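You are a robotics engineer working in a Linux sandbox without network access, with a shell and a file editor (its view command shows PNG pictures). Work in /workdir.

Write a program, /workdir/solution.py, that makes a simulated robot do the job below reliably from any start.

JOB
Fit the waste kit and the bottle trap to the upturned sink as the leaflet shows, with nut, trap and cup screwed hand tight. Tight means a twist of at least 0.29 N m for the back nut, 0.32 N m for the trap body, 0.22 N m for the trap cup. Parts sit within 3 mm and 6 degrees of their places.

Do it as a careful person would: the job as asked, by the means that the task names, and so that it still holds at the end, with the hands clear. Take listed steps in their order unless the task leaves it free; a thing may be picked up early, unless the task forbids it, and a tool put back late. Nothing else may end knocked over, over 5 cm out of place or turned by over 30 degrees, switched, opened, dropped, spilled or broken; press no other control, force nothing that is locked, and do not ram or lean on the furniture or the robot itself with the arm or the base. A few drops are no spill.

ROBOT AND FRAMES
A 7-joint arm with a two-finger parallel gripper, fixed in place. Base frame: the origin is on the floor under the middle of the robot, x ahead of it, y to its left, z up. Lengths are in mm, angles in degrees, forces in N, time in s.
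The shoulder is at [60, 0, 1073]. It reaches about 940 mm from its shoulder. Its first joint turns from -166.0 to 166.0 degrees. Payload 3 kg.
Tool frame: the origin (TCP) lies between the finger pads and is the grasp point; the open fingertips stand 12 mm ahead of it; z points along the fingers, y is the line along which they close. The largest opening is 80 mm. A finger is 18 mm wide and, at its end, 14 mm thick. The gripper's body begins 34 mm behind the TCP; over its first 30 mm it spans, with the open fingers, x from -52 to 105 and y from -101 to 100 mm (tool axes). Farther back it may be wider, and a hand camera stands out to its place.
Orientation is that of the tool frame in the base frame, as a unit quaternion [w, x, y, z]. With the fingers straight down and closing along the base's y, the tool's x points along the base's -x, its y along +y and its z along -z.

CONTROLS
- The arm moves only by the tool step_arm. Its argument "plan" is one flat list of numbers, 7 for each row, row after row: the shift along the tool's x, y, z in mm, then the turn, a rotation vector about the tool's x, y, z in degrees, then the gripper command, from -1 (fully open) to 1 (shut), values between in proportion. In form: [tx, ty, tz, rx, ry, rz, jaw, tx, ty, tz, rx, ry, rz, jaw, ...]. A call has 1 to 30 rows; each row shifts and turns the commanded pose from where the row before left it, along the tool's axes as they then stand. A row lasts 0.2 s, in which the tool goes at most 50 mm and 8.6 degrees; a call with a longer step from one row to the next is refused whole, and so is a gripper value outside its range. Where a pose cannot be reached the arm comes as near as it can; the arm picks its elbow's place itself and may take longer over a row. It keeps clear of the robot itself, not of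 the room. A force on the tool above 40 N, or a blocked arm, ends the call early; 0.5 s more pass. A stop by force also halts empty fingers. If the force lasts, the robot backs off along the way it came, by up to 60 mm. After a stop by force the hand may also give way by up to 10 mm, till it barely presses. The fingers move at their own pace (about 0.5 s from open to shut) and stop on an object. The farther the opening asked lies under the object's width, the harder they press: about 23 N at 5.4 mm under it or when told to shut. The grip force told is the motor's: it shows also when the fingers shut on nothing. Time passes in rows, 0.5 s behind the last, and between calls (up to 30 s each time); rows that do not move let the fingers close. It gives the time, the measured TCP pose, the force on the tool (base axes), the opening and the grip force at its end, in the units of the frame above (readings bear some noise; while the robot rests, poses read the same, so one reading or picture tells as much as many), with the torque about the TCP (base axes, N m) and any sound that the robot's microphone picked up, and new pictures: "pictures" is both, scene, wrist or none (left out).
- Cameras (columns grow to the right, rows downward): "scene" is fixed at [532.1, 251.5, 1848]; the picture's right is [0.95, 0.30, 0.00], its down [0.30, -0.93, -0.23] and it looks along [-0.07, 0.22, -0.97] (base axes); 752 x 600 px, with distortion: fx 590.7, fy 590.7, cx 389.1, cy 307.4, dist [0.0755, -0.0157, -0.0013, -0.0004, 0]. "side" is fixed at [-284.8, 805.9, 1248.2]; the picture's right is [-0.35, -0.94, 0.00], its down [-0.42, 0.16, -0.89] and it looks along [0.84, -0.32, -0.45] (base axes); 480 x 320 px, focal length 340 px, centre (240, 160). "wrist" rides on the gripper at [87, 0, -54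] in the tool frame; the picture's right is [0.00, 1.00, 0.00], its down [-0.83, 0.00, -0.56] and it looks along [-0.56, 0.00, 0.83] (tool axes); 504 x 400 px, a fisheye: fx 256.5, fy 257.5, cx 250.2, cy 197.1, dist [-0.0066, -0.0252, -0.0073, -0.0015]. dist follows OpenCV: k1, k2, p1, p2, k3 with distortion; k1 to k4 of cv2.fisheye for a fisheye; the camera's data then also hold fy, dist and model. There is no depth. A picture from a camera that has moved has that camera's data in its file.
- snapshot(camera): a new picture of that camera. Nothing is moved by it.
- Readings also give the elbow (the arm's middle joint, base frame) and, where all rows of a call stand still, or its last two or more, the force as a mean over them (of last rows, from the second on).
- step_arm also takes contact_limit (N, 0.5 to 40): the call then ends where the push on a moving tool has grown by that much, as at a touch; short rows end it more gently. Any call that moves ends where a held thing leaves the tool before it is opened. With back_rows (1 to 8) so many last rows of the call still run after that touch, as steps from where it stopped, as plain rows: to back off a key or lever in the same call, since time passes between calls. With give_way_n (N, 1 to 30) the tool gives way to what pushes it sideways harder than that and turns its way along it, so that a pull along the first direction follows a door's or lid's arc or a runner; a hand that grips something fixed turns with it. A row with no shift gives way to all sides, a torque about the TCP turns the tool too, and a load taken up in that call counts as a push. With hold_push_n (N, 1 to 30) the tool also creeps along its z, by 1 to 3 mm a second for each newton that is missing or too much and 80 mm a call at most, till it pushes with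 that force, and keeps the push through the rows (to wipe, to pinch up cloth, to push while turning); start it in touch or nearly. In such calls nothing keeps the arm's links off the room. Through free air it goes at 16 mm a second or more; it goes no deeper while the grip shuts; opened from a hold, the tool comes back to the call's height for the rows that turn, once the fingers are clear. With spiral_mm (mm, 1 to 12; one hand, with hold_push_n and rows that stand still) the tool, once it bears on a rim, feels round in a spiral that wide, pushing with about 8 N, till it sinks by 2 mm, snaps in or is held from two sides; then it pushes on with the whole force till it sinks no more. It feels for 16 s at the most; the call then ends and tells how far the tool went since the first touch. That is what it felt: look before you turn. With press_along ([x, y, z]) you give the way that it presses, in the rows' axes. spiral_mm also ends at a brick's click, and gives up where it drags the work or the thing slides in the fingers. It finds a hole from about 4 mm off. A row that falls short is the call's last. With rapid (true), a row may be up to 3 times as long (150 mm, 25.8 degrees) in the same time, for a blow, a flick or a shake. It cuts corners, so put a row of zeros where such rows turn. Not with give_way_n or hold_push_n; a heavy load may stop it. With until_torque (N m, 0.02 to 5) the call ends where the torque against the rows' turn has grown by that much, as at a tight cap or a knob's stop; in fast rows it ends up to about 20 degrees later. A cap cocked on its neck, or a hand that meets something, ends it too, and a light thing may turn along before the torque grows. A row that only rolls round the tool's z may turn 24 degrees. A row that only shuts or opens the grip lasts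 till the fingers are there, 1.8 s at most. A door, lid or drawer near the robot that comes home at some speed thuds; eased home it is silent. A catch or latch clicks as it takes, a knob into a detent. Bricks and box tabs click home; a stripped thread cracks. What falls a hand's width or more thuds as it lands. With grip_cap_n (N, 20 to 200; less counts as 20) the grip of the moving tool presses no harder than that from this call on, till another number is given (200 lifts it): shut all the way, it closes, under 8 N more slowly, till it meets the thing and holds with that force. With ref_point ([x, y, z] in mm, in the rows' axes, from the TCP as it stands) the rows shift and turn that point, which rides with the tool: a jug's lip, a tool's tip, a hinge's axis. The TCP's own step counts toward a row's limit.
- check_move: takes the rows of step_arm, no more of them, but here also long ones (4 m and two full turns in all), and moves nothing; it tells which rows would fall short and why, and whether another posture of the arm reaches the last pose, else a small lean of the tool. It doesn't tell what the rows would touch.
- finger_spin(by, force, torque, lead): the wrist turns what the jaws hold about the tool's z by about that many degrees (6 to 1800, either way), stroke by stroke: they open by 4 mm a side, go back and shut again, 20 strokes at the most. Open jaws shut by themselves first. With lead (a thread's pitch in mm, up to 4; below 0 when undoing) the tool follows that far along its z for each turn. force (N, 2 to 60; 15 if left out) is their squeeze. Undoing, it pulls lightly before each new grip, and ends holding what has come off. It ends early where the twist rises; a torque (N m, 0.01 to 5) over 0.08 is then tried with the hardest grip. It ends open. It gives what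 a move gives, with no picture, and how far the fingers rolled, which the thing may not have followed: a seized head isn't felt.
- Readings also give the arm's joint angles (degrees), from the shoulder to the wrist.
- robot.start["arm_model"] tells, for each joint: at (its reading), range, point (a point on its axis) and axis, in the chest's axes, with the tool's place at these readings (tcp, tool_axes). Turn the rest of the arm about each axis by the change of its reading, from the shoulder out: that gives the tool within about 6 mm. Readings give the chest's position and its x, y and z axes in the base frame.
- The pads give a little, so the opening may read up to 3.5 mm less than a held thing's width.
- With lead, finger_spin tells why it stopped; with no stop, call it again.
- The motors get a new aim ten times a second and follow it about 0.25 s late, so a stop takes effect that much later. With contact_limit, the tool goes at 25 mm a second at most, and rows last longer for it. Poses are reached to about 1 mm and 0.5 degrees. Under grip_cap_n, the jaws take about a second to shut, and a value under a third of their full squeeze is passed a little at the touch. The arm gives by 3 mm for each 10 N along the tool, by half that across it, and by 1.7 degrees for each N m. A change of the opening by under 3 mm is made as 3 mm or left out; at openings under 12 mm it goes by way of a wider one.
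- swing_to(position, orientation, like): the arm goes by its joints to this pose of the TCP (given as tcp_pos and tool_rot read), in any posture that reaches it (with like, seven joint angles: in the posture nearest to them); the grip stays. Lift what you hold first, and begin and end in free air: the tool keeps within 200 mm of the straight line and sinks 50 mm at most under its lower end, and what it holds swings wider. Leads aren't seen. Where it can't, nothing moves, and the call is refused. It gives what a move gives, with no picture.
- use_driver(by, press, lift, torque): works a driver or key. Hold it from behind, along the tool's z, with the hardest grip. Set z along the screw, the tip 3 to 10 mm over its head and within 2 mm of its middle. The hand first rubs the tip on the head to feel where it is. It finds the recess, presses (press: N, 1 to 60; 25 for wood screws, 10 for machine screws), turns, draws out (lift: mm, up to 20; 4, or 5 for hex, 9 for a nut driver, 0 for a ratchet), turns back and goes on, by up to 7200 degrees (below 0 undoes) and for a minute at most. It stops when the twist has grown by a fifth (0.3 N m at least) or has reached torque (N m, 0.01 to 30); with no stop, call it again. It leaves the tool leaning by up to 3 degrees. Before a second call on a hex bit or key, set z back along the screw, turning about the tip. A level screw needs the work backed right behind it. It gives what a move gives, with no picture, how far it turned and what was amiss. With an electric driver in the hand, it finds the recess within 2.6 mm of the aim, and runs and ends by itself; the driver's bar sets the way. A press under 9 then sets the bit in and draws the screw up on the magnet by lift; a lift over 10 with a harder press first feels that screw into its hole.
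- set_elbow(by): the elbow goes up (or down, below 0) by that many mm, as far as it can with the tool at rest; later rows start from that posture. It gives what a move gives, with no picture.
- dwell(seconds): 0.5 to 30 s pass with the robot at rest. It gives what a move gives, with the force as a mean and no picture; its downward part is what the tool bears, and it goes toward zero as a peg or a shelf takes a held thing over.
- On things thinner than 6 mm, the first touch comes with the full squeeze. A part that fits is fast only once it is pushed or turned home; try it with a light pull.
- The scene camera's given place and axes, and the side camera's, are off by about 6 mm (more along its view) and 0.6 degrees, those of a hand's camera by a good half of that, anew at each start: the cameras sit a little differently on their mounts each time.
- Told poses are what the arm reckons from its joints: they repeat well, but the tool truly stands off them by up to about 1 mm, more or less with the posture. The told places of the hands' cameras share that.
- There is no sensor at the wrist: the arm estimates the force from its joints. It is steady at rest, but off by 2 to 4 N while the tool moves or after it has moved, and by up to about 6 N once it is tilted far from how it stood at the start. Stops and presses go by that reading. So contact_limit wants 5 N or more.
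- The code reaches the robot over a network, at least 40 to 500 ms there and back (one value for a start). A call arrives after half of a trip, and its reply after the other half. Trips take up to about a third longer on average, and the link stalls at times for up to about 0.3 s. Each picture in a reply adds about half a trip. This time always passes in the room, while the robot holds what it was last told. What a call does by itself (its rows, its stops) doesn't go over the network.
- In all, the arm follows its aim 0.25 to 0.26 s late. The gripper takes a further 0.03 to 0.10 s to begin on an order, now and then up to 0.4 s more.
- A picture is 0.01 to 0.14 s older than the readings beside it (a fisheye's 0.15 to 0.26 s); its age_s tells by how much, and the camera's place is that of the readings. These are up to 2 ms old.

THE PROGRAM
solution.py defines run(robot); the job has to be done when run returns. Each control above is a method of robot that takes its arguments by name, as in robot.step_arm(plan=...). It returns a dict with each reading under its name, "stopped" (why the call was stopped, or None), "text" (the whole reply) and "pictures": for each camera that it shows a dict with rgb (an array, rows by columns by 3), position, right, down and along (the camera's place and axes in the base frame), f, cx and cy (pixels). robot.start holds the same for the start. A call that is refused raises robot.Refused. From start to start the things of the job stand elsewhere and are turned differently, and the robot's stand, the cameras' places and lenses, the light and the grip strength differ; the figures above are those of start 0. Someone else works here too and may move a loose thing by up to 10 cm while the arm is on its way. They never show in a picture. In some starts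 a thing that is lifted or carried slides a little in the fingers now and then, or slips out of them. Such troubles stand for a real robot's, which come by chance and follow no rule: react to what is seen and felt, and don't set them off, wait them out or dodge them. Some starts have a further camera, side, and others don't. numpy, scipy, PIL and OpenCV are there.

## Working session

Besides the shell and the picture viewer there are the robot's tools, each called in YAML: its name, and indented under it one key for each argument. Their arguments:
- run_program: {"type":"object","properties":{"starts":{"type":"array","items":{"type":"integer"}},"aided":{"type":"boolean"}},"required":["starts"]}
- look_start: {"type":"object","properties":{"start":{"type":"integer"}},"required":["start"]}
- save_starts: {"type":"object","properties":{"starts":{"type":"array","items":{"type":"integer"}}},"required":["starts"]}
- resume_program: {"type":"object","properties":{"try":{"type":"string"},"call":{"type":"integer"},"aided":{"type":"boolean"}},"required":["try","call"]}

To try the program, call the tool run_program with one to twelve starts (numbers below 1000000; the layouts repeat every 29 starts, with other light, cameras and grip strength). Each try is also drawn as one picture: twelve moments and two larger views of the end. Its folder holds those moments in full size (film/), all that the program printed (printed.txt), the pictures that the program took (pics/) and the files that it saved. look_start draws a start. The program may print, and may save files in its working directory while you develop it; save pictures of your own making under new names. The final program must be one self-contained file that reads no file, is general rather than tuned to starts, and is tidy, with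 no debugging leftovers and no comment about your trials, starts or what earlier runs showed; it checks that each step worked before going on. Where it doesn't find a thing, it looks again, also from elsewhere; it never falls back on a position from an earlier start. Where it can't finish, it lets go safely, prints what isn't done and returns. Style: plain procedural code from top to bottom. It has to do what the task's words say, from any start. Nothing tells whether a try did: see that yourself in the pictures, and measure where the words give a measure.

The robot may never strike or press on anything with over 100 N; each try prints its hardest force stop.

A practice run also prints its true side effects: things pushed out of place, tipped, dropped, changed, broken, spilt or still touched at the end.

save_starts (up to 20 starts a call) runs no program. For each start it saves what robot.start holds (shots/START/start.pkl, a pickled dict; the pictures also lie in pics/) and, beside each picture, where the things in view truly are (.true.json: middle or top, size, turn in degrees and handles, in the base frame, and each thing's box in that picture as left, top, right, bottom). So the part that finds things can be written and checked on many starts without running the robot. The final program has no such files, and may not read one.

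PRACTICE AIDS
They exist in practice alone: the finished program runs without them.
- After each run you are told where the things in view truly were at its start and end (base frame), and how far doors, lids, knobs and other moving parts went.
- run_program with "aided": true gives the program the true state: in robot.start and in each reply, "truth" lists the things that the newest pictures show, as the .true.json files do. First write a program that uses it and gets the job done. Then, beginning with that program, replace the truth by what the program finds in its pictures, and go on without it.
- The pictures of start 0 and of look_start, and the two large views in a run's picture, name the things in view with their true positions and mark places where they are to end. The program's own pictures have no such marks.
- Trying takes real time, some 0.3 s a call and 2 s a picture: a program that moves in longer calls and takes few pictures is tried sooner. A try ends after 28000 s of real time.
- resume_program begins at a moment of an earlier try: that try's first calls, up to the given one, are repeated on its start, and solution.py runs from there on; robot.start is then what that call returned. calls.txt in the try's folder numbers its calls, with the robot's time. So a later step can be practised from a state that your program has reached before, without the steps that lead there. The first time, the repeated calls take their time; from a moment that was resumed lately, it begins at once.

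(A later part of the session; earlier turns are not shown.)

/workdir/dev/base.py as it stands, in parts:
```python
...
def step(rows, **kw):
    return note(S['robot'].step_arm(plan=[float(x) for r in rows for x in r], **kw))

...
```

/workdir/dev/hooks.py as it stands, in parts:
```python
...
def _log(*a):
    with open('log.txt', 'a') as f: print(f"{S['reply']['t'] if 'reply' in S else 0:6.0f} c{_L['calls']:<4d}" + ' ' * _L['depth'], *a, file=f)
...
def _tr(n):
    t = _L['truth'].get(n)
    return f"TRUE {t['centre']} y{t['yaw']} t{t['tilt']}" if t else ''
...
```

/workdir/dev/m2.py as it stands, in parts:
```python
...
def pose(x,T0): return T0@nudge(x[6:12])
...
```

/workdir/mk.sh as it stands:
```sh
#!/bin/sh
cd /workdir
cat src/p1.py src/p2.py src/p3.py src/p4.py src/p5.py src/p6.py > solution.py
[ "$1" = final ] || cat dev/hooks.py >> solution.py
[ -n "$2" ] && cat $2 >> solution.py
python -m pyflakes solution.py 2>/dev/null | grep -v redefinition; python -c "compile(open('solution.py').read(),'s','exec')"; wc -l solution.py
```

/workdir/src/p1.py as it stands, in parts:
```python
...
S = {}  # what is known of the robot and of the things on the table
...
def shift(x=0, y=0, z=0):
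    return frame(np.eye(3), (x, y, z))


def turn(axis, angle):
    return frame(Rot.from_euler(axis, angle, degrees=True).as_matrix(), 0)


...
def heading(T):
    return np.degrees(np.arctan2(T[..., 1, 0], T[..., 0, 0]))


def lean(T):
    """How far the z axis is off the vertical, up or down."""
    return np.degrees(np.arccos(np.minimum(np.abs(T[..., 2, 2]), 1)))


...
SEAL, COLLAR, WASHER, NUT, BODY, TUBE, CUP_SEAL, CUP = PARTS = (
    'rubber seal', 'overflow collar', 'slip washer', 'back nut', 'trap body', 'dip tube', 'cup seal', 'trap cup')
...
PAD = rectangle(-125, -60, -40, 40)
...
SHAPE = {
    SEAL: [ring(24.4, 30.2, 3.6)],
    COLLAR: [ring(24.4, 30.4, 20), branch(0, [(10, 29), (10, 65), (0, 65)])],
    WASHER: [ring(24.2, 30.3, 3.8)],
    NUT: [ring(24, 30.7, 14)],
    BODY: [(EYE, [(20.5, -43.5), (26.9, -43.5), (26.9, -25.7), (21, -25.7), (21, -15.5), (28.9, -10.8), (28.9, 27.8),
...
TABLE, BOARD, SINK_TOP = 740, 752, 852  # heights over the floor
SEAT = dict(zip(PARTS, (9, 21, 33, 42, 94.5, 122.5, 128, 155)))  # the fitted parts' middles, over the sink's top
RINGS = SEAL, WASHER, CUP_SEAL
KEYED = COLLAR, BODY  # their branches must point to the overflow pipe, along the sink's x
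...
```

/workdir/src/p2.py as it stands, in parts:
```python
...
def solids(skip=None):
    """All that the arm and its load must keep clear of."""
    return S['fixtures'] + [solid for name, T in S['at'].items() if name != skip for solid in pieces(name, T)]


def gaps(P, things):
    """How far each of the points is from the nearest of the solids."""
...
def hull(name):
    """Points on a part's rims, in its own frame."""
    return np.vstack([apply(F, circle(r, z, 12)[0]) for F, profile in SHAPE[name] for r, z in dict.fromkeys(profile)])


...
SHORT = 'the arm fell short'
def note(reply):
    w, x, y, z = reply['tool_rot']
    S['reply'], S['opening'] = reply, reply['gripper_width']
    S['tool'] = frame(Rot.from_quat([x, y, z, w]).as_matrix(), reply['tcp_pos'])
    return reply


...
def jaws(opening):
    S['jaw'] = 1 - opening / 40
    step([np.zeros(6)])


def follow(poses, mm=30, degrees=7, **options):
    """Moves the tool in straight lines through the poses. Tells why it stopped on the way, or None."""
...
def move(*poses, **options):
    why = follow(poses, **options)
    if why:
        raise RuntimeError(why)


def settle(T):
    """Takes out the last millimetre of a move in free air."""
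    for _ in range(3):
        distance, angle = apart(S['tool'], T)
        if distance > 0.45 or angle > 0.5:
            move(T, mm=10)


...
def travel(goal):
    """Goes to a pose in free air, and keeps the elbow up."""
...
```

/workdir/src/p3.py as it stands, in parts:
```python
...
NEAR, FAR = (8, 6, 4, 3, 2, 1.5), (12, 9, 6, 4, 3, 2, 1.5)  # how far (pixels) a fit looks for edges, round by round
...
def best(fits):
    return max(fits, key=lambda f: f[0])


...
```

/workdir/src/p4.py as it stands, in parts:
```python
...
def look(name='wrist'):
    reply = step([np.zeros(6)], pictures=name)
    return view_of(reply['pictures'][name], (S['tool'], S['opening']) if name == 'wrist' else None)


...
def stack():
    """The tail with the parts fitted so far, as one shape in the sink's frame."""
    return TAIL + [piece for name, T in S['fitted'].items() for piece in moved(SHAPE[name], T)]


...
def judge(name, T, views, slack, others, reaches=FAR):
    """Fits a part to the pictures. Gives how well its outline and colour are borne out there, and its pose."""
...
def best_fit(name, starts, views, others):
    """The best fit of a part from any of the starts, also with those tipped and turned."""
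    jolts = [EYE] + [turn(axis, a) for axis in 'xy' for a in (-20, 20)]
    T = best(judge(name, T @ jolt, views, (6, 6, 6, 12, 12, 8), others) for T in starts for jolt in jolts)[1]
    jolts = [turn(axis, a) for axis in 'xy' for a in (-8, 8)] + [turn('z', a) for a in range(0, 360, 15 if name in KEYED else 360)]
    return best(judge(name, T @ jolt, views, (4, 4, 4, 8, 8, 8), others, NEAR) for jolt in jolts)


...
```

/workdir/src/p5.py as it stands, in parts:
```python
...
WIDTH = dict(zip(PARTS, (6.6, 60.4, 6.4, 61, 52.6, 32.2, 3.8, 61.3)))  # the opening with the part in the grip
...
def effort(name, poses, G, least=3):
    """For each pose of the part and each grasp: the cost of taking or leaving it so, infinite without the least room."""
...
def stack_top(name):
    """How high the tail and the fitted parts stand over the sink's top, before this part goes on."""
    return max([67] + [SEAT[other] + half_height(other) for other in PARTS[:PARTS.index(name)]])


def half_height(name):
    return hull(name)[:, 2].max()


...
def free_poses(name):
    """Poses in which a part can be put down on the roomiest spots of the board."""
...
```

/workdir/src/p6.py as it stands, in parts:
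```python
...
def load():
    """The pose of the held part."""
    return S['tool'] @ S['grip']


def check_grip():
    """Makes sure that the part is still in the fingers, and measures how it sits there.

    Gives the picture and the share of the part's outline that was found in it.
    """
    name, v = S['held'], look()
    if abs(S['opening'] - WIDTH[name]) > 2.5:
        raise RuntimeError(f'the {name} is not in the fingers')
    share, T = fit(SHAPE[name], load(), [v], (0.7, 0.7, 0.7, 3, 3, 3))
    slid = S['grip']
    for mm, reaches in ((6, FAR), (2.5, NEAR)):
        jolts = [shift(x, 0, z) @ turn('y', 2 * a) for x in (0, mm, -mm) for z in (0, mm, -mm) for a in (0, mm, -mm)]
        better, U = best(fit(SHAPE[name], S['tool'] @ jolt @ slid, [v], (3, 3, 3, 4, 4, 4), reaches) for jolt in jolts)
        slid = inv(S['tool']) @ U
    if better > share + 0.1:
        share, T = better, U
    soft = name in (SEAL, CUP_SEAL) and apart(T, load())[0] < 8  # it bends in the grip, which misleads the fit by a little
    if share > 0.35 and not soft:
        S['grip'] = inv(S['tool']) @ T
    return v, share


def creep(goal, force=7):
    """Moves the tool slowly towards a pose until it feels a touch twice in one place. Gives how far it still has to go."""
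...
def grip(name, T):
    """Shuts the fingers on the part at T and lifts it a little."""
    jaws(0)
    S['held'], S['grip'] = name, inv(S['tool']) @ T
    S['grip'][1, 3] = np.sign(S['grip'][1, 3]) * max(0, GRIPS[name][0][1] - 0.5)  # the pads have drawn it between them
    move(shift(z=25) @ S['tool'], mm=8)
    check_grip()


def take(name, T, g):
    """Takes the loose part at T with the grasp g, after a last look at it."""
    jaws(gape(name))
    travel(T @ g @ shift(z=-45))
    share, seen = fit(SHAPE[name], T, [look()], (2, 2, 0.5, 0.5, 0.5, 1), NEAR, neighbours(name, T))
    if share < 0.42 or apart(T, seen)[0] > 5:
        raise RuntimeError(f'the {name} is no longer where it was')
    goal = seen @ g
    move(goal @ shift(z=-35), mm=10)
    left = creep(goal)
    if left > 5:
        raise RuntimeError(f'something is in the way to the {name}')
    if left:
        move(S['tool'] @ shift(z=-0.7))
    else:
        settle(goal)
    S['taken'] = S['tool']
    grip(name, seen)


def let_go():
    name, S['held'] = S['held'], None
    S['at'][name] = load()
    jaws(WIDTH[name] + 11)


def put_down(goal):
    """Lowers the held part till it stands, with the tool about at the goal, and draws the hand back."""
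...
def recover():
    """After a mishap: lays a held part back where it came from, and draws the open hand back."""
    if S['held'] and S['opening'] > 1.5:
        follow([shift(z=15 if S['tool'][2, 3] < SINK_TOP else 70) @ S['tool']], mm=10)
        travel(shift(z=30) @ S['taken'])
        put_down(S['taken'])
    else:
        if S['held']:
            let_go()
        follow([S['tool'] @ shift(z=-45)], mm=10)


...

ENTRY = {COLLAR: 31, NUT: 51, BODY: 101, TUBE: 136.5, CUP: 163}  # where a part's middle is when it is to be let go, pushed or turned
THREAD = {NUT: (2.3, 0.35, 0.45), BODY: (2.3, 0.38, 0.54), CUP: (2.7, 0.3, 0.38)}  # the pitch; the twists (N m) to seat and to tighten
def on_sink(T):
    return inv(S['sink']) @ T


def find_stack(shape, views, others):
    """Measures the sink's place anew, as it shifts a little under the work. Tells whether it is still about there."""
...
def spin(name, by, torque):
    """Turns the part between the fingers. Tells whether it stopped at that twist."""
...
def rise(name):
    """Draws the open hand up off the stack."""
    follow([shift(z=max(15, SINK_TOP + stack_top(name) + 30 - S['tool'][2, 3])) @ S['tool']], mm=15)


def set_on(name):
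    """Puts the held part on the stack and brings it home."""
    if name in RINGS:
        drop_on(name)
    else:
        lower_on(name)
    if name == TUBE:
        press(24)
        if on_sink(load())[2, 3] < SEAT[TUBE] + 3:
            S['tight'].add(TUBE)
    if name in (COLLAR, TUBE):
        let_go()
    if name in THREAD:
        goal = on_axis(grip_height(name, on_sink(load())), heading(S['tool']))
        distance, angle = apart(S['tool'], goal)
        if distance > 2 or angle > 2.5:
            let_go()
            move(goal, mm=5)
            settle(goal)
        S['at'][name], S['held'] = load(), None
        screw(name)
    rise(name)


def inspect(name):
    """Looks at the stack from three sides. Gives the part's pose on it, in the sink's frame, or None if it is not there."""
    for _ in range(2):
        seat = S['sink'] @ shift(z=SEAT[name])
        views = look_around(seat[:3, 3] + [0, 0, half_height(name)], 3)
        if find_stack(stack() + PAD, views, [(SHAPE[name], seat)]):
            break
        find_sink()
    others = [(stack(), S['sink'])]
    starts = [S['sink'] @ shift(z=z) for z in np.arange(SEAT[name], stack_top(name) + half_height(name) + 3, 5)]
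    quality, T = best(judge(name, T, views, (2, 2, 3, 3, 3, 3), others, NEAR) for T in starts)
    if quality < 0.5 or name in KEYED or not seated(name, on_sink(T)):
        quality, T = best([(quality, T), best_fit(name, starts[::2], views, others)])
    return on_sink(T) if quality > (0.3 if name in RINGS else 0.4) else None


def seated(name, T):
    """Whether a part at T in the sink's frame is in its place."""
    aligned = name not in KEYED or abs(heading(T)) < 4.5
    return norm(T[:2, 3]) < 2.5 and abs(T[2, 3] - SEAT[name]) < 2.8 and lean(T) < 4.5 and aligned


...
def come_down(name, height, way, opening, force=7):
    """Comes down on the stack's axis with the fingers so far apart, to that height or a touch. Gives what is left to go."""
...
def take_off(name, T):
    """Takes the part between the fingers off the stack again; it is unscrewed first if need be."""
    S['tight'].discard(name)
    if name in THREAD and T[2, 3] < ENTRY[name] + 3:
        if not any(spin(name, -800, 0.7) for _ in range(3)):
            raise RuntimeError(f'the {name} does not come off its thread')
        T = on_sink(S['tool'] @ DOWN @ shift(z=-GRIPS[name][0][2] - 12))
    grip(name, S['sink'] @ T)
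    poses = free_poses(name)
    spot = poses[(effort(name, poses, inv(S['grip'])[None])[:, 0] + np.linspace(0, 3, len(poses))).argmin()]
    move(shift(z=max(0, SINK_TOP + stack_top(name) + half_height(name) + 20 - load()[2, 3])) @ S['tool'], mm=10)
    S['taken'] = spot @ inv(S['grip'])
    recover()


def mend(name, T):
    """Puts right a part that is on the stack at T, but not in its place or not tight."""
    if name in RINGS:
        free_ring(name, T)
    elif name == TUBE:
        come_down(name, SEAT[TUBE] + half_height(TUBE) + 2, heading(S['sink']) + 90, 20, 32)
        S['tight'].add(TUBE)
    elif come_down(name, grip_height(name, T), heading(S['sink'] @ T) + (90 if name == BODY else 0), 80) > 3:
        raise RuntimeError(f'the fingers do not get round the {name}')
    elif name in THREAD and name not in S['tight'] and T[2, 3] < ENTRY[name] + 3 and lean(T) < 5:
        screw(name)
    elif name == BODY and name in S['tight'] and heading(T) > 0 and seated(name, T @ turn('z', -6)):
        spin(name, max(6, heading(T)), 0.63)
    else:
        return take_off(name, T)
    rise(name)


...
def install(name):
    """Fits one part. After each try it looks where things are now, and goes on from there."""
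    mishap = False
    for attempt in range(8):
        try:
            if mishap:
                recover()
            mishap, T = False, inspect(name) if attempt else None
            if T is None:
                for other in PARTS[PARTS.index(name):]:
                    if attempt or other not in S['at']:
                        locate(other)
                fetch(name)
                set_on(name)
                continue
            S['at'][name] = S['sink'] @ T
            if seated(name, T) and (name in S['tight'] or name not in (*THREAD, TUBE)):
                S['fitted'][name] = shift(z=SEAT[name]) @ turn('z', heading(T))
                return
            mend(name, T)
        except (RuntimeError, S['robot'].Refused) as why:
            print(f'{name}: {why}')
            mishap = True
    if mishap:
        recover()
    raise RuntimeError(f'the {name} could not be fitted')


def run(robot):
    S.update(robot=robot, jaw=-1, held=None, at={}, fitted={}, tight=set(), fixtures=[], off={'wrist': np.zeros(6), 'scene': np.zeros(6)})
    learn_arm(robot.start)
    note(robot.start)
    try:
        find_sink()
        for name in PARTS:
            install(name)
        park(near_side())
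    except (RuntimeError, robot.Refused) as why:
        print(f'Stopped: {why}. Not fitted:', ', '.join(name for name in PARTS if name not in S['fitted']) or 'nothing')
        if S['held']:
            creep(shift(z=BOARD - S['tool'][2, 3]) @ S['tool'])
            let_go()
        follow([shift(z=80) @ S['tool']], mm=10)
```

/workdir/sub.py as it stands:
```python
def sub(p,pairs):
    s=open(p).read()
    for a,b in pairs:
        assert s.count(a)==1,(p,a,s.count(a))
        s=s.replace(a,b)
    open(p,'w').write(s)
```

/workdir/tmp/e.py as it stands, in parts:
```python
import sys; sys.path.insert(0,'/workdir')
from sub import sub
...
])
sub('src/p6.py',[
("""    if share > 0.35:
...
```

```bash
cd /workdir && cp -r src tmp/src_027 && cat > tmp/e1.py <<'EOF'
import sys; sys.path.insert(0,'/workdir')
from sub import sub
sub('src/p6.py', [
('''def check_grip():
    """Makes sure''', '''def holds(name):
    """Whether the fingers stand as far apart as they do on that part."""
    return abs(S['opening'] - WIDTH[name]) < 2.5


def check_grip():
    """Makes sure'''),
('''    if abs(S['opening'] - WIDTH[name]) > 2.5:
        raise RuntimeError(f'the {name} is not in the fingers')
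''', '''    if not holds(name):
        raise RuntimeError(f'the {name} is not in the fingers')
'''),
('''    """Shuts the fingers on the part at T and lifts it a little."""
    jaws(0)
    S['held'], S['grip'] = name, inv(S['tool']) @ T
''', '''    """Shuts the fingers on the part at T and lifts it a little. Gives a picture of it there."""
    S['taken'] = S['tool']
    jaws(0)
    if not -2.5 < S['opening'] - WIDTH[name] < 6:
        raise RuntimeError(f'the fingers have not met the {name}')
    S['held'], S['grip'] = name, inv(S['tool']) @ T
'''),
('''    move(shift(z=25) @ S['tool'], mm=8)
    check_grip()
''', '''    move(shift(z=25) @ S['tool'], mm=8)
    return check_grip()[0]
'''),
('''    S['taken'] = S['tool']
    grip(name, seen)
''', '''    grip(name, seen)
'''),
('''    """After a mishap: lays a held part back where it came from, and draws the open hand back."""
    if S['held'] and S['opening'] > 1.5:
        follow([shift(z=15 if S['tool'][2, 3] < SINK_TOP else 70) @ S['tool']], mm=10)
        travel(shift(z=30) @ S['taken'])
        put_down(S['taken'])
    else:
        if S['held']:
            let_go()
        follow([S['tool'] @ shift(z=-45)], mm=10)
''', '''    """After a mishap: lays a held part back where it came from, lets go of anything else, and draws the hand back."""
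    name = S['held']
    in_the_air = gaps(S['tool'][None, :3, 3], solids(name))[0] > 13
    if name and (holds(name) or in_the_air and S['opening'] > 1.5):
        draw_back(shift(z=15 if S['tool'][2, 3] < SINK_TOP else 70) @ S['tool'])
        travel(shift(z=30) @ S['taken'])
        put_down(S['taken'])
        S['offered'].discard(name)
        return
    if name:
        S['at'][name], S['held'] = load(), None
    if S['reply']['grasp_force'] > 5:
        jaws(min(80, S['opening'] + 14))
    draw_back(S['tool'] @ shift(z=-45))
'''),
('''    follow([shift(z=max(15, SINK_TOP + stack_top(name) + 30 - S['tool'][2, 3])) @ S['tool']], mm=15)
''', '''    draw_back(shift(z=max(15, SINK_TOP + max(stack_top(name), SEAT[name] + half_height(name)) + 30 - S['tool'][2, 3])) @ S['tool'])
'''),
('''    """Puts the held part on the stack and brings it home."""
''', '''    """Puts the held part on the stack and brings it home."""
    S['offered'].add(name)
'''),
('''    others = [(stack(), S['sink'])]
    starts = [S['sink'] @ shift(z=z) for z in np.arange(SEAT[name], stack_top(name) + half_height(name) + 3, 5)]
    quality, T = best(judge(name, T, views, (2, 2, 3, 3, 3, 3), others, NEAR) for T in starts)
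    if quality < 0.5 or name in KEYED or not seated(name, on_sink(T)):
        quality, T = best([(quality, T), best_fit(name, starts[::2], views, others)])
    return on_sink(T) if quality > (0.3 if name in RINGS else 0.4) else None
''', '''    if name not in S['offered']:
        return None
    others = [(stack(), S['sink'])]
    starts = [S['sink'] @ shift(z=z) for z in np.arange(SEAT[name], stack_top(name) + half_height(name) + 3, 5)]
    fits = [judge(name, T, views, (2, 2, 3, 3, 3, 3), others, NEAR) for T in starts]
    quality, T = best(fits)
    if quality < 0.5 or name in KEYED or not seated(name, on_sink(T)):
        fits.append(best_fit(name, starts[::2], views, others))
    quality, T = best((quality * possible(name, on_sink(T)), on_sink(T)) for quality, T in fits)
    return T if quality > (0.3 if name in RINGS else 0.38) else None


def possible(name, T):
    """Whether a part can be at T in the sink's frame: round the stack, and nowhere lower than its seat lets it."""
    outer = hull(name)[:, 1].max()
    lowest = T[2, 3] - half_height(name) * np.cos(np.radians(lean(T))) - outer * np.sin(np.radians(lean(T)))
    return norm(T[:2, 3]) < 15 and lowest > SEAT[name] - half_height(name) - 4.5
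'''),
('''    aligned = name not in KEYED or abs(heading(T)) < 4.5
''', '''    aligned = name not in KEYED or HEADINGS[name][0] < heading(T) < HEADINGS[name][1]
'''),
('''ENTRY = {''', '''HEADINGS = {COLLAR: (-4.5, 4.5), BODY: (-4, 7.5)}  # tightening the cup turns the body back a little
ENTRY = {'''),
('''    grip(name, S['sink'] @ T)
    poses = free_poses(name)
    spot = poses[(effort(name, poses, inv(S['grip'])[None])[:, 0] + np.linspace(0, 3, len(poses))).argmin()]
    move(shift(z=max(0, SINK_TOP + stack_top(name) + half_height(name) + 20 - load()[2, 3])) @ S['tool'], mm=10)
    S['taken'] = spot @ inv(S['grip'])
    recover()
''', '''    if not find_stack(stack() + PAD, [grip(name, S['sink'] @ T)], [(SHAPE[name], load())]):
        put_down(S['taken'])
        raise RuntimeError(f'the {name} does not come free of the sink')
    poses = free_poses(name)
    spot = poses[(effort(name, poses, inv(S['grip'])[None])[:, 0] + np.linspace(0, 3, len(poses))).argmin()]
    S['taken'] = spot @ inv(S['grip'])
    recover()
'''),
('''    elif name == BODY and name in S['tight'] and heading(T) > 0 and seated(name, T @ turn('z', -6)):
        spin(name, max(6, heading(T)), 0.63)
''', ''),
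('''            print(f'{name}: {why}')
            mishap = True
''', '''            print(f'{name}: {why}')
            mishap = True
            if S['knocks'] > 2:
                break
'''),
('''tight=set(), fixtures=[], off={'wrist': np.zeros(6), 'scene': np.zeros(6)})
''', '''offered=set(), tight=set(), fixtures=[], knocks=0)
    S['off'] = {'wrist': np.zeros(6), 'scene': np.zeros(6)}
'''),
])
sub('src/p2.py', [
('''    S['reply'], S['opening'] = reply, reply['gripper_width']
''', '''    S['reply'], S['opening'] = reply, reply['gripper_width']
    S['knocks'] += 'passed its limit' in (reply.get('stopped') or '')
'''),
('''def settle(T):''', '''def draw_back(T):
    """Backs away to a pose. After a hard push the first move only takes the strain off the arm."""
    for _ in range(3):
        if follow([T], mm=12) != SHORT:
            return


def settle(T):'''),
])
EOF
python tmp/e1.py && grep -n "half_height\|hull(" src/p6.py | head -30
```

```text
258:    draw_back(shift(z=max(15, SINK_TOP + max(stack_top(name), SEAT[name] + half_height(name)) + 30 - S['tool'][2, 3])) @ S['tool'])
290:        views = look_around(seat[:3, 3] + [0, 0, half_height(name)], 3)
297:    starts = [S['sink'] @ shift(z=z) for z in np.arange(SEAT[name], stack_top(name) + half_height(name) + 3, 5)]
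308:    outer = hull(name)[:, 1].max()
309:    lowest = T[2, 3] - half_height(name) * np.cos(np.radians(lean(T))) - outer * np.sin(np.radians(lean(T)))
310:    return norm(T[:2, 3]) < 15 and lowest > SEAT[name] - half_height(name) - 4.5
325:    over = shift(z=max(SINK_TOP + stack_top(name), apply(S['at'][name], hull(name))[:, 2].max()) + 20 - goal[2, 3]) @ goal
368:        come_down(name, SEAT[TUBE] + half_height(TUBE) + 2, heading(S['sink']) + 90, 20, 32)
```

```bash
cd /workdir && cat > tmp/e2.py <<'EOF'
import sys; sys.path.insert(0,'/workdir')
from sub import sub
sub('src/p6.py', [
('''            creep(shift(z=BOARD - S['tool'][2, 3]) @ S['tool'])
            let_go()
        follow([shift(z=80) @ S['tool']], mm=10)''', '''            follow([shift(z=BOARD - S['tool'][2, 3]) @ S['tool']], mm=4, contact_limit=8)
            let_go()
        draw_back(shift(z=80) @ S['tool'])'''),
])
EOF
python tmp/e2.py
cat > tmp/x1.py <<'EOF'

_line_up = line_up
_cnt = {}
def line_up(name):
    hover = _line_up(name)
    _cnt[name] = _cnt.get(name, 0) + 1
    rng = np.random.default_rng(int(abs(S['sink'][0, 3] * 1000)))
    if _cnt[name] == 1 and name == CUP_SEAL:
        a, r = rng.uniform(0, 6.28), rng.uniform(2.3, 5.5)
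        d = shift(r * np.cos(a), r * np.sin(a))
        _log('INJECT', name, on_sink(d @ S['sink'])[:2, 3])
        return d @ hover
    if _cnt[name] == 1 and name in KEYED and rng.uniform() < 0.5:
        a = 9 if name == COLLAR else rng.choice([9, -12])
        _log('INJECT', name, 'turn', a)
        return S['sink'] @ turn('z', a) @ inv(S['sink']) @ hover
    return hover
_install = install
def install(name):
    _install(name)
    if name == TUBE:
        for f in (20, 30, 37):
            come_down(name, SEAT[TUBE] + half_height(TUBE) - 10, heading(S['sink']) + 90, 20, f)
            F = step([np.zeros(6)] * 2)['wrist_force']; look()
            _log('PUSH', f, F, on_sink(S['tool'])[:3, 3], _tr(TUBE))
            rise(name)
EOF
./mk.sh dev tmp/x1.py
```

```text
1443 solution.py
```

run_program:
  starts: [122,123,126,127,128,129]
  aided: true

```text
start 122: the program ran to its end; ended at 1859 s after 645 calls; force stops 1, the hardest at 40 N; side effects: none; picture: runs/028_start122/film.png
truly, at the start (base frame, mm): rubber seal middle [219.0, 587.0, 762.0], turned -45.0 degrees; overflow collar middle [222.0, 817.0, 762.0], turned -158.0 degrees; slip washer middle [290.0, 658.0, 762.0], turned -45.0 degrees; dip tube middle [692.0, 160.0, 789.0], turned -57.0 degrees; cup seal middle [580.0, 226.0, 762.0], turned -45.0 degrees; back nut middle [147.0, 710.0, 759.0], turned 45.0 degrees; trap body middle [748.0, 268.0, 780.0], turned -164.0 degrees; trap cup middle [605.0, 127.0, 777.0], turned 52.0 degrees; upturned sink middle [462.0, 471.0, 835.0], turned -45.0 degrees
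truly, at the end (base frame, mm): rubber seal middle [460.0, 472.0, 861.0], turned 11.0 degrees; overflow collar middle [473.0, 460.0, 873.0], turned -45.0 degrees; slip washer middle [460.0, 472.0, 885.0], turned -162.0 degrees; dip tube middle [459.0, 473.0, 974.0], turned 71.0 degrees; cup seal middle [580.0, 226.0, 762.0], turned -45.0 degrees; back nut middle [459.0, 473.0, 894.0], turned -22.0 degrees; trap body middle [470.0, 461.0, 946.0], turned -47.0 degrees; trap cup middle [605.0, 127.0, 777.0], turned 52.0 degrees; upturned sink middle [462.0, 471.0, 835.0], turned -45.0 degrees; sink kit board middle [438.0, 453.0, 750.0], turned -45.0 degrees; sink leaflet middle [608.0, 738.0, 873.0], turned -38.0 degrees
overflow collar: stopped in row 4: the force on the tool passed its limit at 40 N (the readings are from after the stop); the commanded pose is now the measured one
dip tube: the arm fell short
dip tube: the arm fell short
dip tube: the arm fell short
dip tube: the arm fell short
dip tube: the arm fell short
dip tube: the arm fell short
dip tube: the arm fell short
Stopped: the dip tube could not be fitted. Not fitted: dip tube, cup seal, trap cup

start 123: the program ran to its end; ended at 1360 s after 413 calls; force stops 1, the hardest at 43 N; side effects: none; picture: runs/028_start123/film.png
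truly, at the start (base frame, mm): rubber seal middle [219.0, 587.0, 762.0], turned -45.0 degrees; overflow collar middle [183.0, 768.0, 762.0], turned 175.0 degrees; slip washer middle [290.0, 658.0, 762.0], turned -45.0 degrees; dip tube middle [563.0, 127.0, 789.0], turned 152.0 degrees; cup seal middle [580.0, 226.0, 762.0], turned -45.0 degrees; back nut middle [108.0, 617.0, 759.0], turned 70.0 degrees; trap body middle [785.0, 363.0, 773.0], turned -34.0 degrees; trap cup middle [764.0, 165.0, 777.0], turned -130.0 degrees
truly, at the end (base frame, mm): rubber seal middle [459.0, 473.0, 861.0], turned 14.0 degrees; overflow collar middle [472.0, 459.0, 873.0], turned -45.0 degrees; slip washer middle [459.0, 473.0, 885.0], turned -168.0 degrees; dip tube middle [460.0, 473.0, 974.0], turned -88.0 degrees; cup seal middle [580.0, 226.0, 762.0], turned -45.0 degrees; back nut middle [459.0, 473.0, 894.0], turned 2.0 degrees; trap body middle [470.0, 461.0, 946.0], turned -47.0 degrees; trap cup middle [764.0, 165.0, 777.0], turned -130.0 degrees; upturned sink middle [461.0, 470.0, 835.0], turned -45.0 degrees; sink kit board middle [438.0, 453.0, 750.0], turned -45.0 degrees; sink leaflet middle [701.0, 739.0, 873.0], turned -41.0 degrees
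overflow collar: the overflow collar is no longer where it was
Stopped: stopped in row 6: the force on the tool passed its limit at 43 N (the readings are from after the stop); the commanded pose is now the measured one. Not fitted: cup seal, trap cup

start 126: the program ran to its end; ended at 1321 s after 437 calls; force stops 1, the hardest at 44 N; side effects: none; picture: runs/028_start126/film.png
truly, at the start (base frame, mm): rubber seal middle [184.0, 622.0, 762.0], turned -45.0 degrees; overflow collar middle [88.0, 597.0, 762.0], turned -40.0 degrees; slip washer middle [254.0, 693.0, 762.0], turned -45.0 degrees; dip tube middle [598.0, 351.0, 789.0], turned -31.0 degrees; cup seal middle [544.0, 262.0, 762.0], turned -45.0 degrees; back nut middle [261.0, 851.0, 759.0], turned 72.0 degrees; trap body middle [744.0, 388.0, 771.0], turned -141.0 degrees; trap cup middle [568.0, 104.0, 777.0], turned -59.0 degrees; upturned sink middle [426.0, 507.0, 835.0], turned -45.0 degrees
truly, at the end (base frame, mm): rubber seal middle [424.0, 508.0, 861.0], turned 9.0 degrees; overflow collar middle [437.0, 496.0, 873.0], turned -45.0 degrees; slip washer middle [424.0, 508.0, 885.0], turned -163.0 degrees; dip tube middle [424.0, 509.0, 975.0], turned -61.0 degrees; cup seal middle [544.0, 262.0, 762.0], turned -45.0 degrees; back nut middle [424.0, 509.0, 894.0], turned 35.0 degrees; trap body middle [436.0, 498.0, 947.0], turned -43.0 degrees; trap cup middle [568.0, 104.0, 777.0], turned -59.0 degrees; upturned sink middle [426.0, 506.0, 835.0], turned -45.0 degrees; sink kit board middle [403.0, 488.0, 750.0], turned -45.0 degrees; sink leaflet middle [677.0, 758.0, 873.0], turned -51.0 degrees
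Stopped: stopped in row 6: the force on the tool passed its limit at 44 N (the readings are from after the stop); the commanded pose is now the measured one. Not fitted: cup seal, trap cup

start 127: the program ran to its end; ended at 1308 s after 405 calls; force stops 1, the hardest at 41 N; side effects: none; picture: runs/028_start127/film.png
truly, at the start (base frame, mm): rubber seal middle [148.0, 658.0, 762.0], turned -45.0 degrees; overflow collar middle [62.0, 829.0, 762.0], turned -35.0 degrees; slip washer middle [219.0, 728.0, 762.0], turned -45.0 degrees; dip tube middle [676.0, 211.0, 789.0], turned 134.0 degrees; cup seal middle [509.0, 297.0, 762.0], turned -45.0 degrees; back nut middle [3.0, 711.0, 759.0], turned -23.0 degrees; trap body middle [695.0, 444.0, 775.0], turned 116.0 degrees; trap cup middle [590.0, 354.0, 777.0], turned -160.0 degrees; upturned sink middle [391.0, 542.0, 835.0], turned -45.0 degrees
truly, at the end (base frame, mm): rubber seal middle [388.0, 544.0, 861.0], turned 37.0 degrees; overflow collar middle [399.0, 532.0, 873.0], turned -45.0 degrees; slip washer middle [386.0, 544.0, 885.0], turned -159.0 degrees; dip tube middle [387.0, 544.0, 975.0], turned -165.0 degrees; cup seal middle [509.0, 297.0, 762.0], turned -45.0 degrees; back nut middle [387.0, 544.0, 894.0], turned -120.0 degrees; trap body middle [399.0, 533.0, 947.0], turned -44.0 degrees; trap cup middle [590.0, 354.0, 777.0], turned -160.0 degrees; upturned sink middle [390.0, 542.0, 835.0], turned -45.0 degrees; sink kit board middle [368.0, 523.0, 750.0], turned -45.0 degrees; sink leaflet middle [536.0, 832.0, 873.0], turned -53.0 degrees
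Stopped: stopped in row 8: the force on the tool passed its limit at 41 N (the readings are from after the stop); the commanded pose is now the measured one. Not fitted: cup seal, trap cup

start 128: the program ran to its end; ended at 1746 s after 578 calls; force stops 1, the hardest at 47 N; side effects: none; picture: runs/028_start128/film.png
truly, at the start (base frame, mm): rubber seal middle [148.0, 516.0, 762.0], turned -45.0 degrees; overflow collar middle [199.0, 721.0, 762.0], turned -158.0 degrees; slip washer middle [219.0, 587.0, 762.0], turned -45.0 degrees; dip tube middle [748.0, 143.0, 789.0], turned -17.0 degrees; cup seal middle [509.0, 156.0, 762.0], turned -45.0 degrees; back nut middle [314.0, 670.0, 757.0], turned 164.0 degrees; trap body middle [719.0, 280.0, 775.0], turned 116.0 degrees; trap cup middle [641.0, 98.0, 777.0], turned 150.0 degrees; upturned sink middle [391.0, 401.0, 835.0], turned -45.0 degrees; sink kit board middle [368.0, 382.0, 750.0], turned -45.0 degrees
truly, at the end (base frame, mm): rubber seal middle [387.0, 403.0, 861.0], turned -166.0 degrees; overflow collar middle [399.0, 389.0, 873.0], turned -44.0 degrees; slip washer middle [386.0, 403.0, 885.0], turned -161.0 degrees; dip tube middle [386.0, 403.0, 974.0], turned 105.0 degrees; cup seal middle [510.0, 155.0, 762.0], turned -45.0 degrees; back nut middle [386.0, 402.0, 894.0], turned 39.0 degrees; trap body middle [398.0, 391.0, 946.0], turned -44.0 degrees; trap cup middle [641.0, 97.0, 777.0], turned 150.0 degrees; upturned sink middle [389.0, 400.0, 835.0], turned -44.0 degrees; sink kit board middle [368.0, 381.0, 750.0], turned -45.0 degrees
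trap body: the trap body does not come free of the sink
Stopped: stopped in row 6: the force on the tool passed its limit at 47 N (the readings are from after the stop); the commanded pose is now the measured one. Not fitted: cup seal, trap cup

start 129: the program ran to its end; ended at 1765 s after 570 calls; force stops 1, the hardest at 42 N; side effects: none; picture: runs/028_start129/film.png
truly, at the start (base frame, mm): rubber seal middle [254.0, 622.0, 762.0], turned -45.0 degrees; overflow collar middle [230.0, 747.0, 762.0], turned 162.0 degrees; slip washer middle [325.0, 693.0, 762.0], turned -45.0 degrees; dip tube middle [856.0, 275.0, 789.0], turned 170.0 degrees; cup seal middle [615.0, 262.0, 762.0], turned -45.0 degrees; back nut middle [163.0, 600.0, 759.0], turned -127.0 degrees; trap body middle [742.0, 408.0, 779.0], turned 65.0 degrees; trap cup middle [767.0, 169.0, 777.0], turned 57.0 degrees; upturned sink middle [497.0, 507.0, 835.0], turned -45.0 degrees
truly, at the end (base frame, mm): rubber seal middle [459.0, 502.0, 861.0], turned 15.0 degrees; overflow collar middle [472.0, 489.0, 873.0], turned -47.0 degrees; slip washer middle [459.0, 503.0, 885.0], turned -169.0 degrees; dip tube middle [459.0, 503.0, 974.0], turned -134.0 degrees; cup seal middle [616.0, 262.0, 762.0], turned -45.0 degrees; back nut middle [459.0, 503.0, 894.0], turned -139.0 degrees; trap body middle [470.0, 491.0, 946.0], turned -47.0 degrees; trap cup middle [768.0, 169.0, 777.0], turned 57.0 degrees; upturned sink middle [461.0, 500.0, 835.0], turned -47.0 degrees; sink kit board middle [474.0, 488.0, 750.0], turned -45.0 degrees; sink leaflet middle [726.0, 723.0, 873.0], turned -42.0 degrees
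overflow collar: the overflow collar is no longer where it was
back nut: the grip shut on nothing
Stopped: stopped in row 6: the force on the tool passed its limit at 42 N (the readings are from after the stop); the commanded pose is now the measured one. Not fitted: cup seal, trap cup
```

```bash
cd /workdir && grep -h PUSH runs/028_*/log.txt | cut -c1-150 | head -6; echo; grep -n -B12 -A14 "passed its limit" runs/028_start122/log.txt | cut -c1-200 | head -60; echo; grep -n -B8 -A8 "fell short" runs/028_start122/log.txt | head -40| cut -c1-200
```

```text
  1336 c398  PUSH 20 [-0.9, -1.8, 3.4] [ -0.    0.1 171.7] TRUE [459.0, 473.0, 975.0] y-88.0 t0
  1346 c405  PUSH 30 [2.3, -0.4, 2.7] [  0.    0.3 171.7] TRUE [459.0, 473.0, 975.0] y-88.0 t0
  1299 c422  PUSH 20 [-0.4, 1.1, 1.0] [ -0.2  -0.2 171.8] TRUE [424.0, 509.0, 975.0] y-61.0 t0
  1309 c429  PUSH 30 [-1.4, -1.7, 6.1] [ -0.6   1.8 171.9] TRUE [424.0, 509.0, 975.0] y-61.0 t1
  1288 c391  PUSH 20 [-1.2, -0.7, 2.4] [ -0.2   0.2 172.6] TRUE [387.0, 544.0, 975.0] y-165.0 t0
  1299 c399  PUSH 30 [0.4, -0.5, 5.1] [ -0.2   0.8 172.6] TRUE [387.0, 544.0, 975.0] y-165.0 t0

20-   218 c89      creep left 0.0  v28
21-   218 c89     come_down ('rubber seal', np.float64(48.19583841117185), np.float64(79.66635047356517), 76) left 0.0 [ 1.  -0.1 48.4] h-55.4 l179.7 v28
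22-   224 c93     rise [ 2.8 -2.9 96.5] v28
23-   236 c97      creep left 0.0  v28
24-   236 c97     come_down ('rubber seal', 37, np.float64(169.66635047356516), 50.8) left 0.0 [-0.5  0.4 37.4] h34.7 l179.7 v28
25-   237 c98     rise [ 0.1  0.3 97.4] v28
26-   237 c98    mend rubber seal v28
27-   254 c105    find_stack s0.76 [460.3 474.2 852.1] h-45.0 l0.0 TRUE [462.0, 471.0, 835.0] y-45.0 t0 v31
28-   254 c105   inspect rubber seal q0.87 [ 0.4 -0.1  7.6] h0.0 l0.8 TRUE [461.0, 473.0, 861.0] y11.0 t0 v31
29-   254 c105  install === rubber seal DONE cpu 31 v31
30-   254 c105   plan overflow collar tilt22 lean22 m15 room3.2 z9 -> [-320.   -0.] up lean22 v31
31-   274 c111    creep left 0.0  v32
32:   278 c114      STOP stopped in row 4: the force on the tool passed its limit at 40 N (the  [238.5 821.7 786.6] F [-1.5, 1.1, 2.0]
33:   278 c114   !! take overflow collar: RuntimeError stopped in row 4: the force on the tool passed its limit at 40 N (the readings are from after the stop); the commanded pose is now the measured o
34-   284 c119     creep left 23.8 part [-403.3   90.4  -72.6] h-113.2 l0.3 v32
35-   287 c121     let_go [-403.3   88.6  -64.2] F[-0.4, -1.3, 1.3] v32
36-   288 c122    put_down [231.5 813.4 835.7] h51.2 l158.0 v32
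37-   288 c122   recover  v32
38-   307 c129    find_stack s0.81 [460.2 474.2 852.1] h-45.1 l0.0 TRUE [462.0, 471.0, 835.0] y-45.0 t0 v35
39-   307 c129   inspect overflow collar q0.87 None TRUE [243.0, 828.0, 762.0] y169.0 t0 v35
40-   318 c133   locate overflow collar q0.67 [260.6 825.5 761. ] h169.0 l0.0 err [ 0.5  0.8 -1. ] y169.0 t0 v37
41-   329 c137   locate slip washer q0.8 [290.  658.2 761.4] h-44.9 l0.0 err [-0.   0.2 -0.6] y-45.0 t0 v39
42-   339 c141   locate back nut q0.81 [147.  710.3 759.2] h-44.9 l0.0 err [0.  0.3 0.2] y45.0 t0 v41
43-   358 c147   locate trap body q0.64 [762.8 273.1 781.9] h-163.7 l85.7 err [ 0.3  0.8 -0.3] y-164.0 t86 v43
44-   371 c151   locate dip tube q0.91 [691.6 160.2 789.8] h-44.9 l0.0 err [-0.4  0.2  0.8] y-57.0 t0 v45
45-   383 c155   locate cup seal q0.7 [579.9 226.3 761.7] h-44.9 l0.0 err [-0.1  0.3 -0.3] y-45.0 t0 v47
46-   393 c159   locate trap cup q0.71 [605.4 127.5 777.5] h-44.9 l0.0 err [0.4 0.5 0.5] y52.0 t0 v49
47-   393 c159   plan overflow collar tilt30 lean30 m10 room3.0 z9 -> [-320.   -0.] up lean30 v49

187-  1621 c519   find_stack s0.55 [459.4 473.4 852. ] h-44.7 l0.0 TRUE [461.0, 470.0, 835.0] y-45.0 t0 v138
188-  1624 c521   check_grip s0.79 w31.9 [-1.2 -0.3 35.5] h-150.0 l179.3 err [ 0.2 -0.6  1. ] y69.0 t0 v139
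189-  1630 c524   creep left 8.0 part [ -0.1   0.5 138.5] h119.9 l0.2 v139
190-  1633 c525   press (24,) {} part [  0.8   1.2 137.4] h119.9 l0.5 F[-1.0, -5.7, 23.2] w31.9 [] v139
191-  1635 c526   let_go [  1.1   0.9 173.5] F[1.4, 2.3, -0.1] v139
192-  1637 c528   rise [  0.8   1.2 190.4] v139
193-  1656 c537    find_stack s0.67 [459.3 473.3 852. ] h-44.5 l0.0 TRUE [461.0, 470.0, 835.0] y-45.0 t0 v142
194-  1656 c537   inspect dip tube q0.55 [  0.3  -0.6 122.4] h0.0 l1.0 TRUE [459.0, 473.0, 974.0] y70.0 t0 v142
195:  1668 c543     !! creep : RuntimeError the arm fell short q 0.55 w 19.9 v142
196:  1668 c543    !! come_down dip tube: RuntimeError the arm fell short q 0.55 w 19.9 v142
197:  1668 c543   !! mend dip tube: RuntimeError the arm fell short q 0.55 w 19.9 v142
198-  1671 c545   recover  v142
199-  1686 c553    find_stack s0.68 [459.4 473.4 852. ] h-44.6 l0.0 TRUE [462.0, 471.0, 835.0] y-45.0 t0 v145
200-  1686 c553   inspect dip tube q0.55 [  0.3  -0.  123. ] h-0.0 l1.0 TRUE [459.0, 473.0, 974.0] y70.0 t0 v145
201:  1700 c560     !! creep : RuntimeError the arm fell short q 0.55 w 19.8 v145
202:  1700 c560    !! come_down dip tube: RuntimeError the arm fell short q 0.55 w 19.8 v145
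203:  1700 c560   !! mend dip tube: RuntimeError the arm fell short q 0.55 w 19.8 v145
204-  1702 c562   recover  v145
205-  1717 c570    find_stack s0.68 [459.3 473.3 852. ] h-44.6 l0.0 TRUE [462.0, 471.0, 835.0] y-45.0 t0 v148
206-  1717 c570   inspect dip tube q0.54 [  0.    0.2 122.8] h-0.0 l0.7 TRUE [459.0, 473.0, 974.0] y70.0 t0 v148
207:  1731 c577     !! creep : RuntimeError the arm fell short q 0.54 w 19.9 v148
208:  1731 c577    !! come_down dip tube: RuntimeError the arm fell short q 0.54 w 19.9 v148
209:  1731 c577   !! mend dip tube: RuntimeError the arm fell short q 0.54 w 19.9 v148
210-  1734 c579   recover  v148
211-  1748 c587    find_stack s0.67 [459.3 473.4 852. ] h-44.6 l0.0 TRUE [462.0, 471.0, 835.0] y-45.0 t0 v151
212-  1748 c587   inspect dip tube q0.53 [  0.4   0.1 122.9] h-0.0 l0.7 TRUE [459.0, 473.0, 974.0] y70.0 t0 v151
213:  1762 c594     !! creep : RuntimeError the arm fell short q 0.53 w 19.9 v151
214:  1762 c594    !! come_down dip tube: RuntimeError the arm fell short q 0.53 w 19.9 v151
215:  1762 c594   !! mend dip tube: RuntimeError the arm fell short q 0.53 w 19.9 v151
216-  1765 c596   recover  v151
217-  1780 c604    find_stack s0.68 [459.5 473.4 852. ] h-44.6 l0.0 TRUE [462.0, 471.0, 835.0] y-45.0 t0 v154
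218-  1780 c604   inspect dip tube q0.53 [  0.1  -0.4 122.7] h0.0 l0.7 TRUE [459.0, 473.0, 974.0] y71.0 t0 v154
219:  1794 c611     !! creep : RuntimeError the arm fell short q 0.53 w 19.9 v154
220:  1794 c611    !! come_down dip tube: RuntimeError the arm fell short q 0.53 w 19.9 v154
221:  1794 c611   !! mend dip tube: RuntimeError the arm fell short q 0.53 w 19.9 v154
222-  1796 c613   recover  v154
223-  1811 c621    find_stack s0.68 [459.3 473.3 852. ] h-44.5 l0.0 TRUE [462.0, 471.0, 835.0] y-45.0 t0 v157
224-  1811 c621   inspect dip tube q0.53 [  0.3   0.  122.9] h-0.0 l0.6 TRUE [459.0, 473.0, 974.0] y70.0 t0 v157
225:  1825 c628     !! creep : RuntimeError the arm fell short q 0.53 w 19.9 v157
226:  1825 c628    !! come_down dip tube: RuntimeError the arm fell short q 0.53 w 19.9 v157
```

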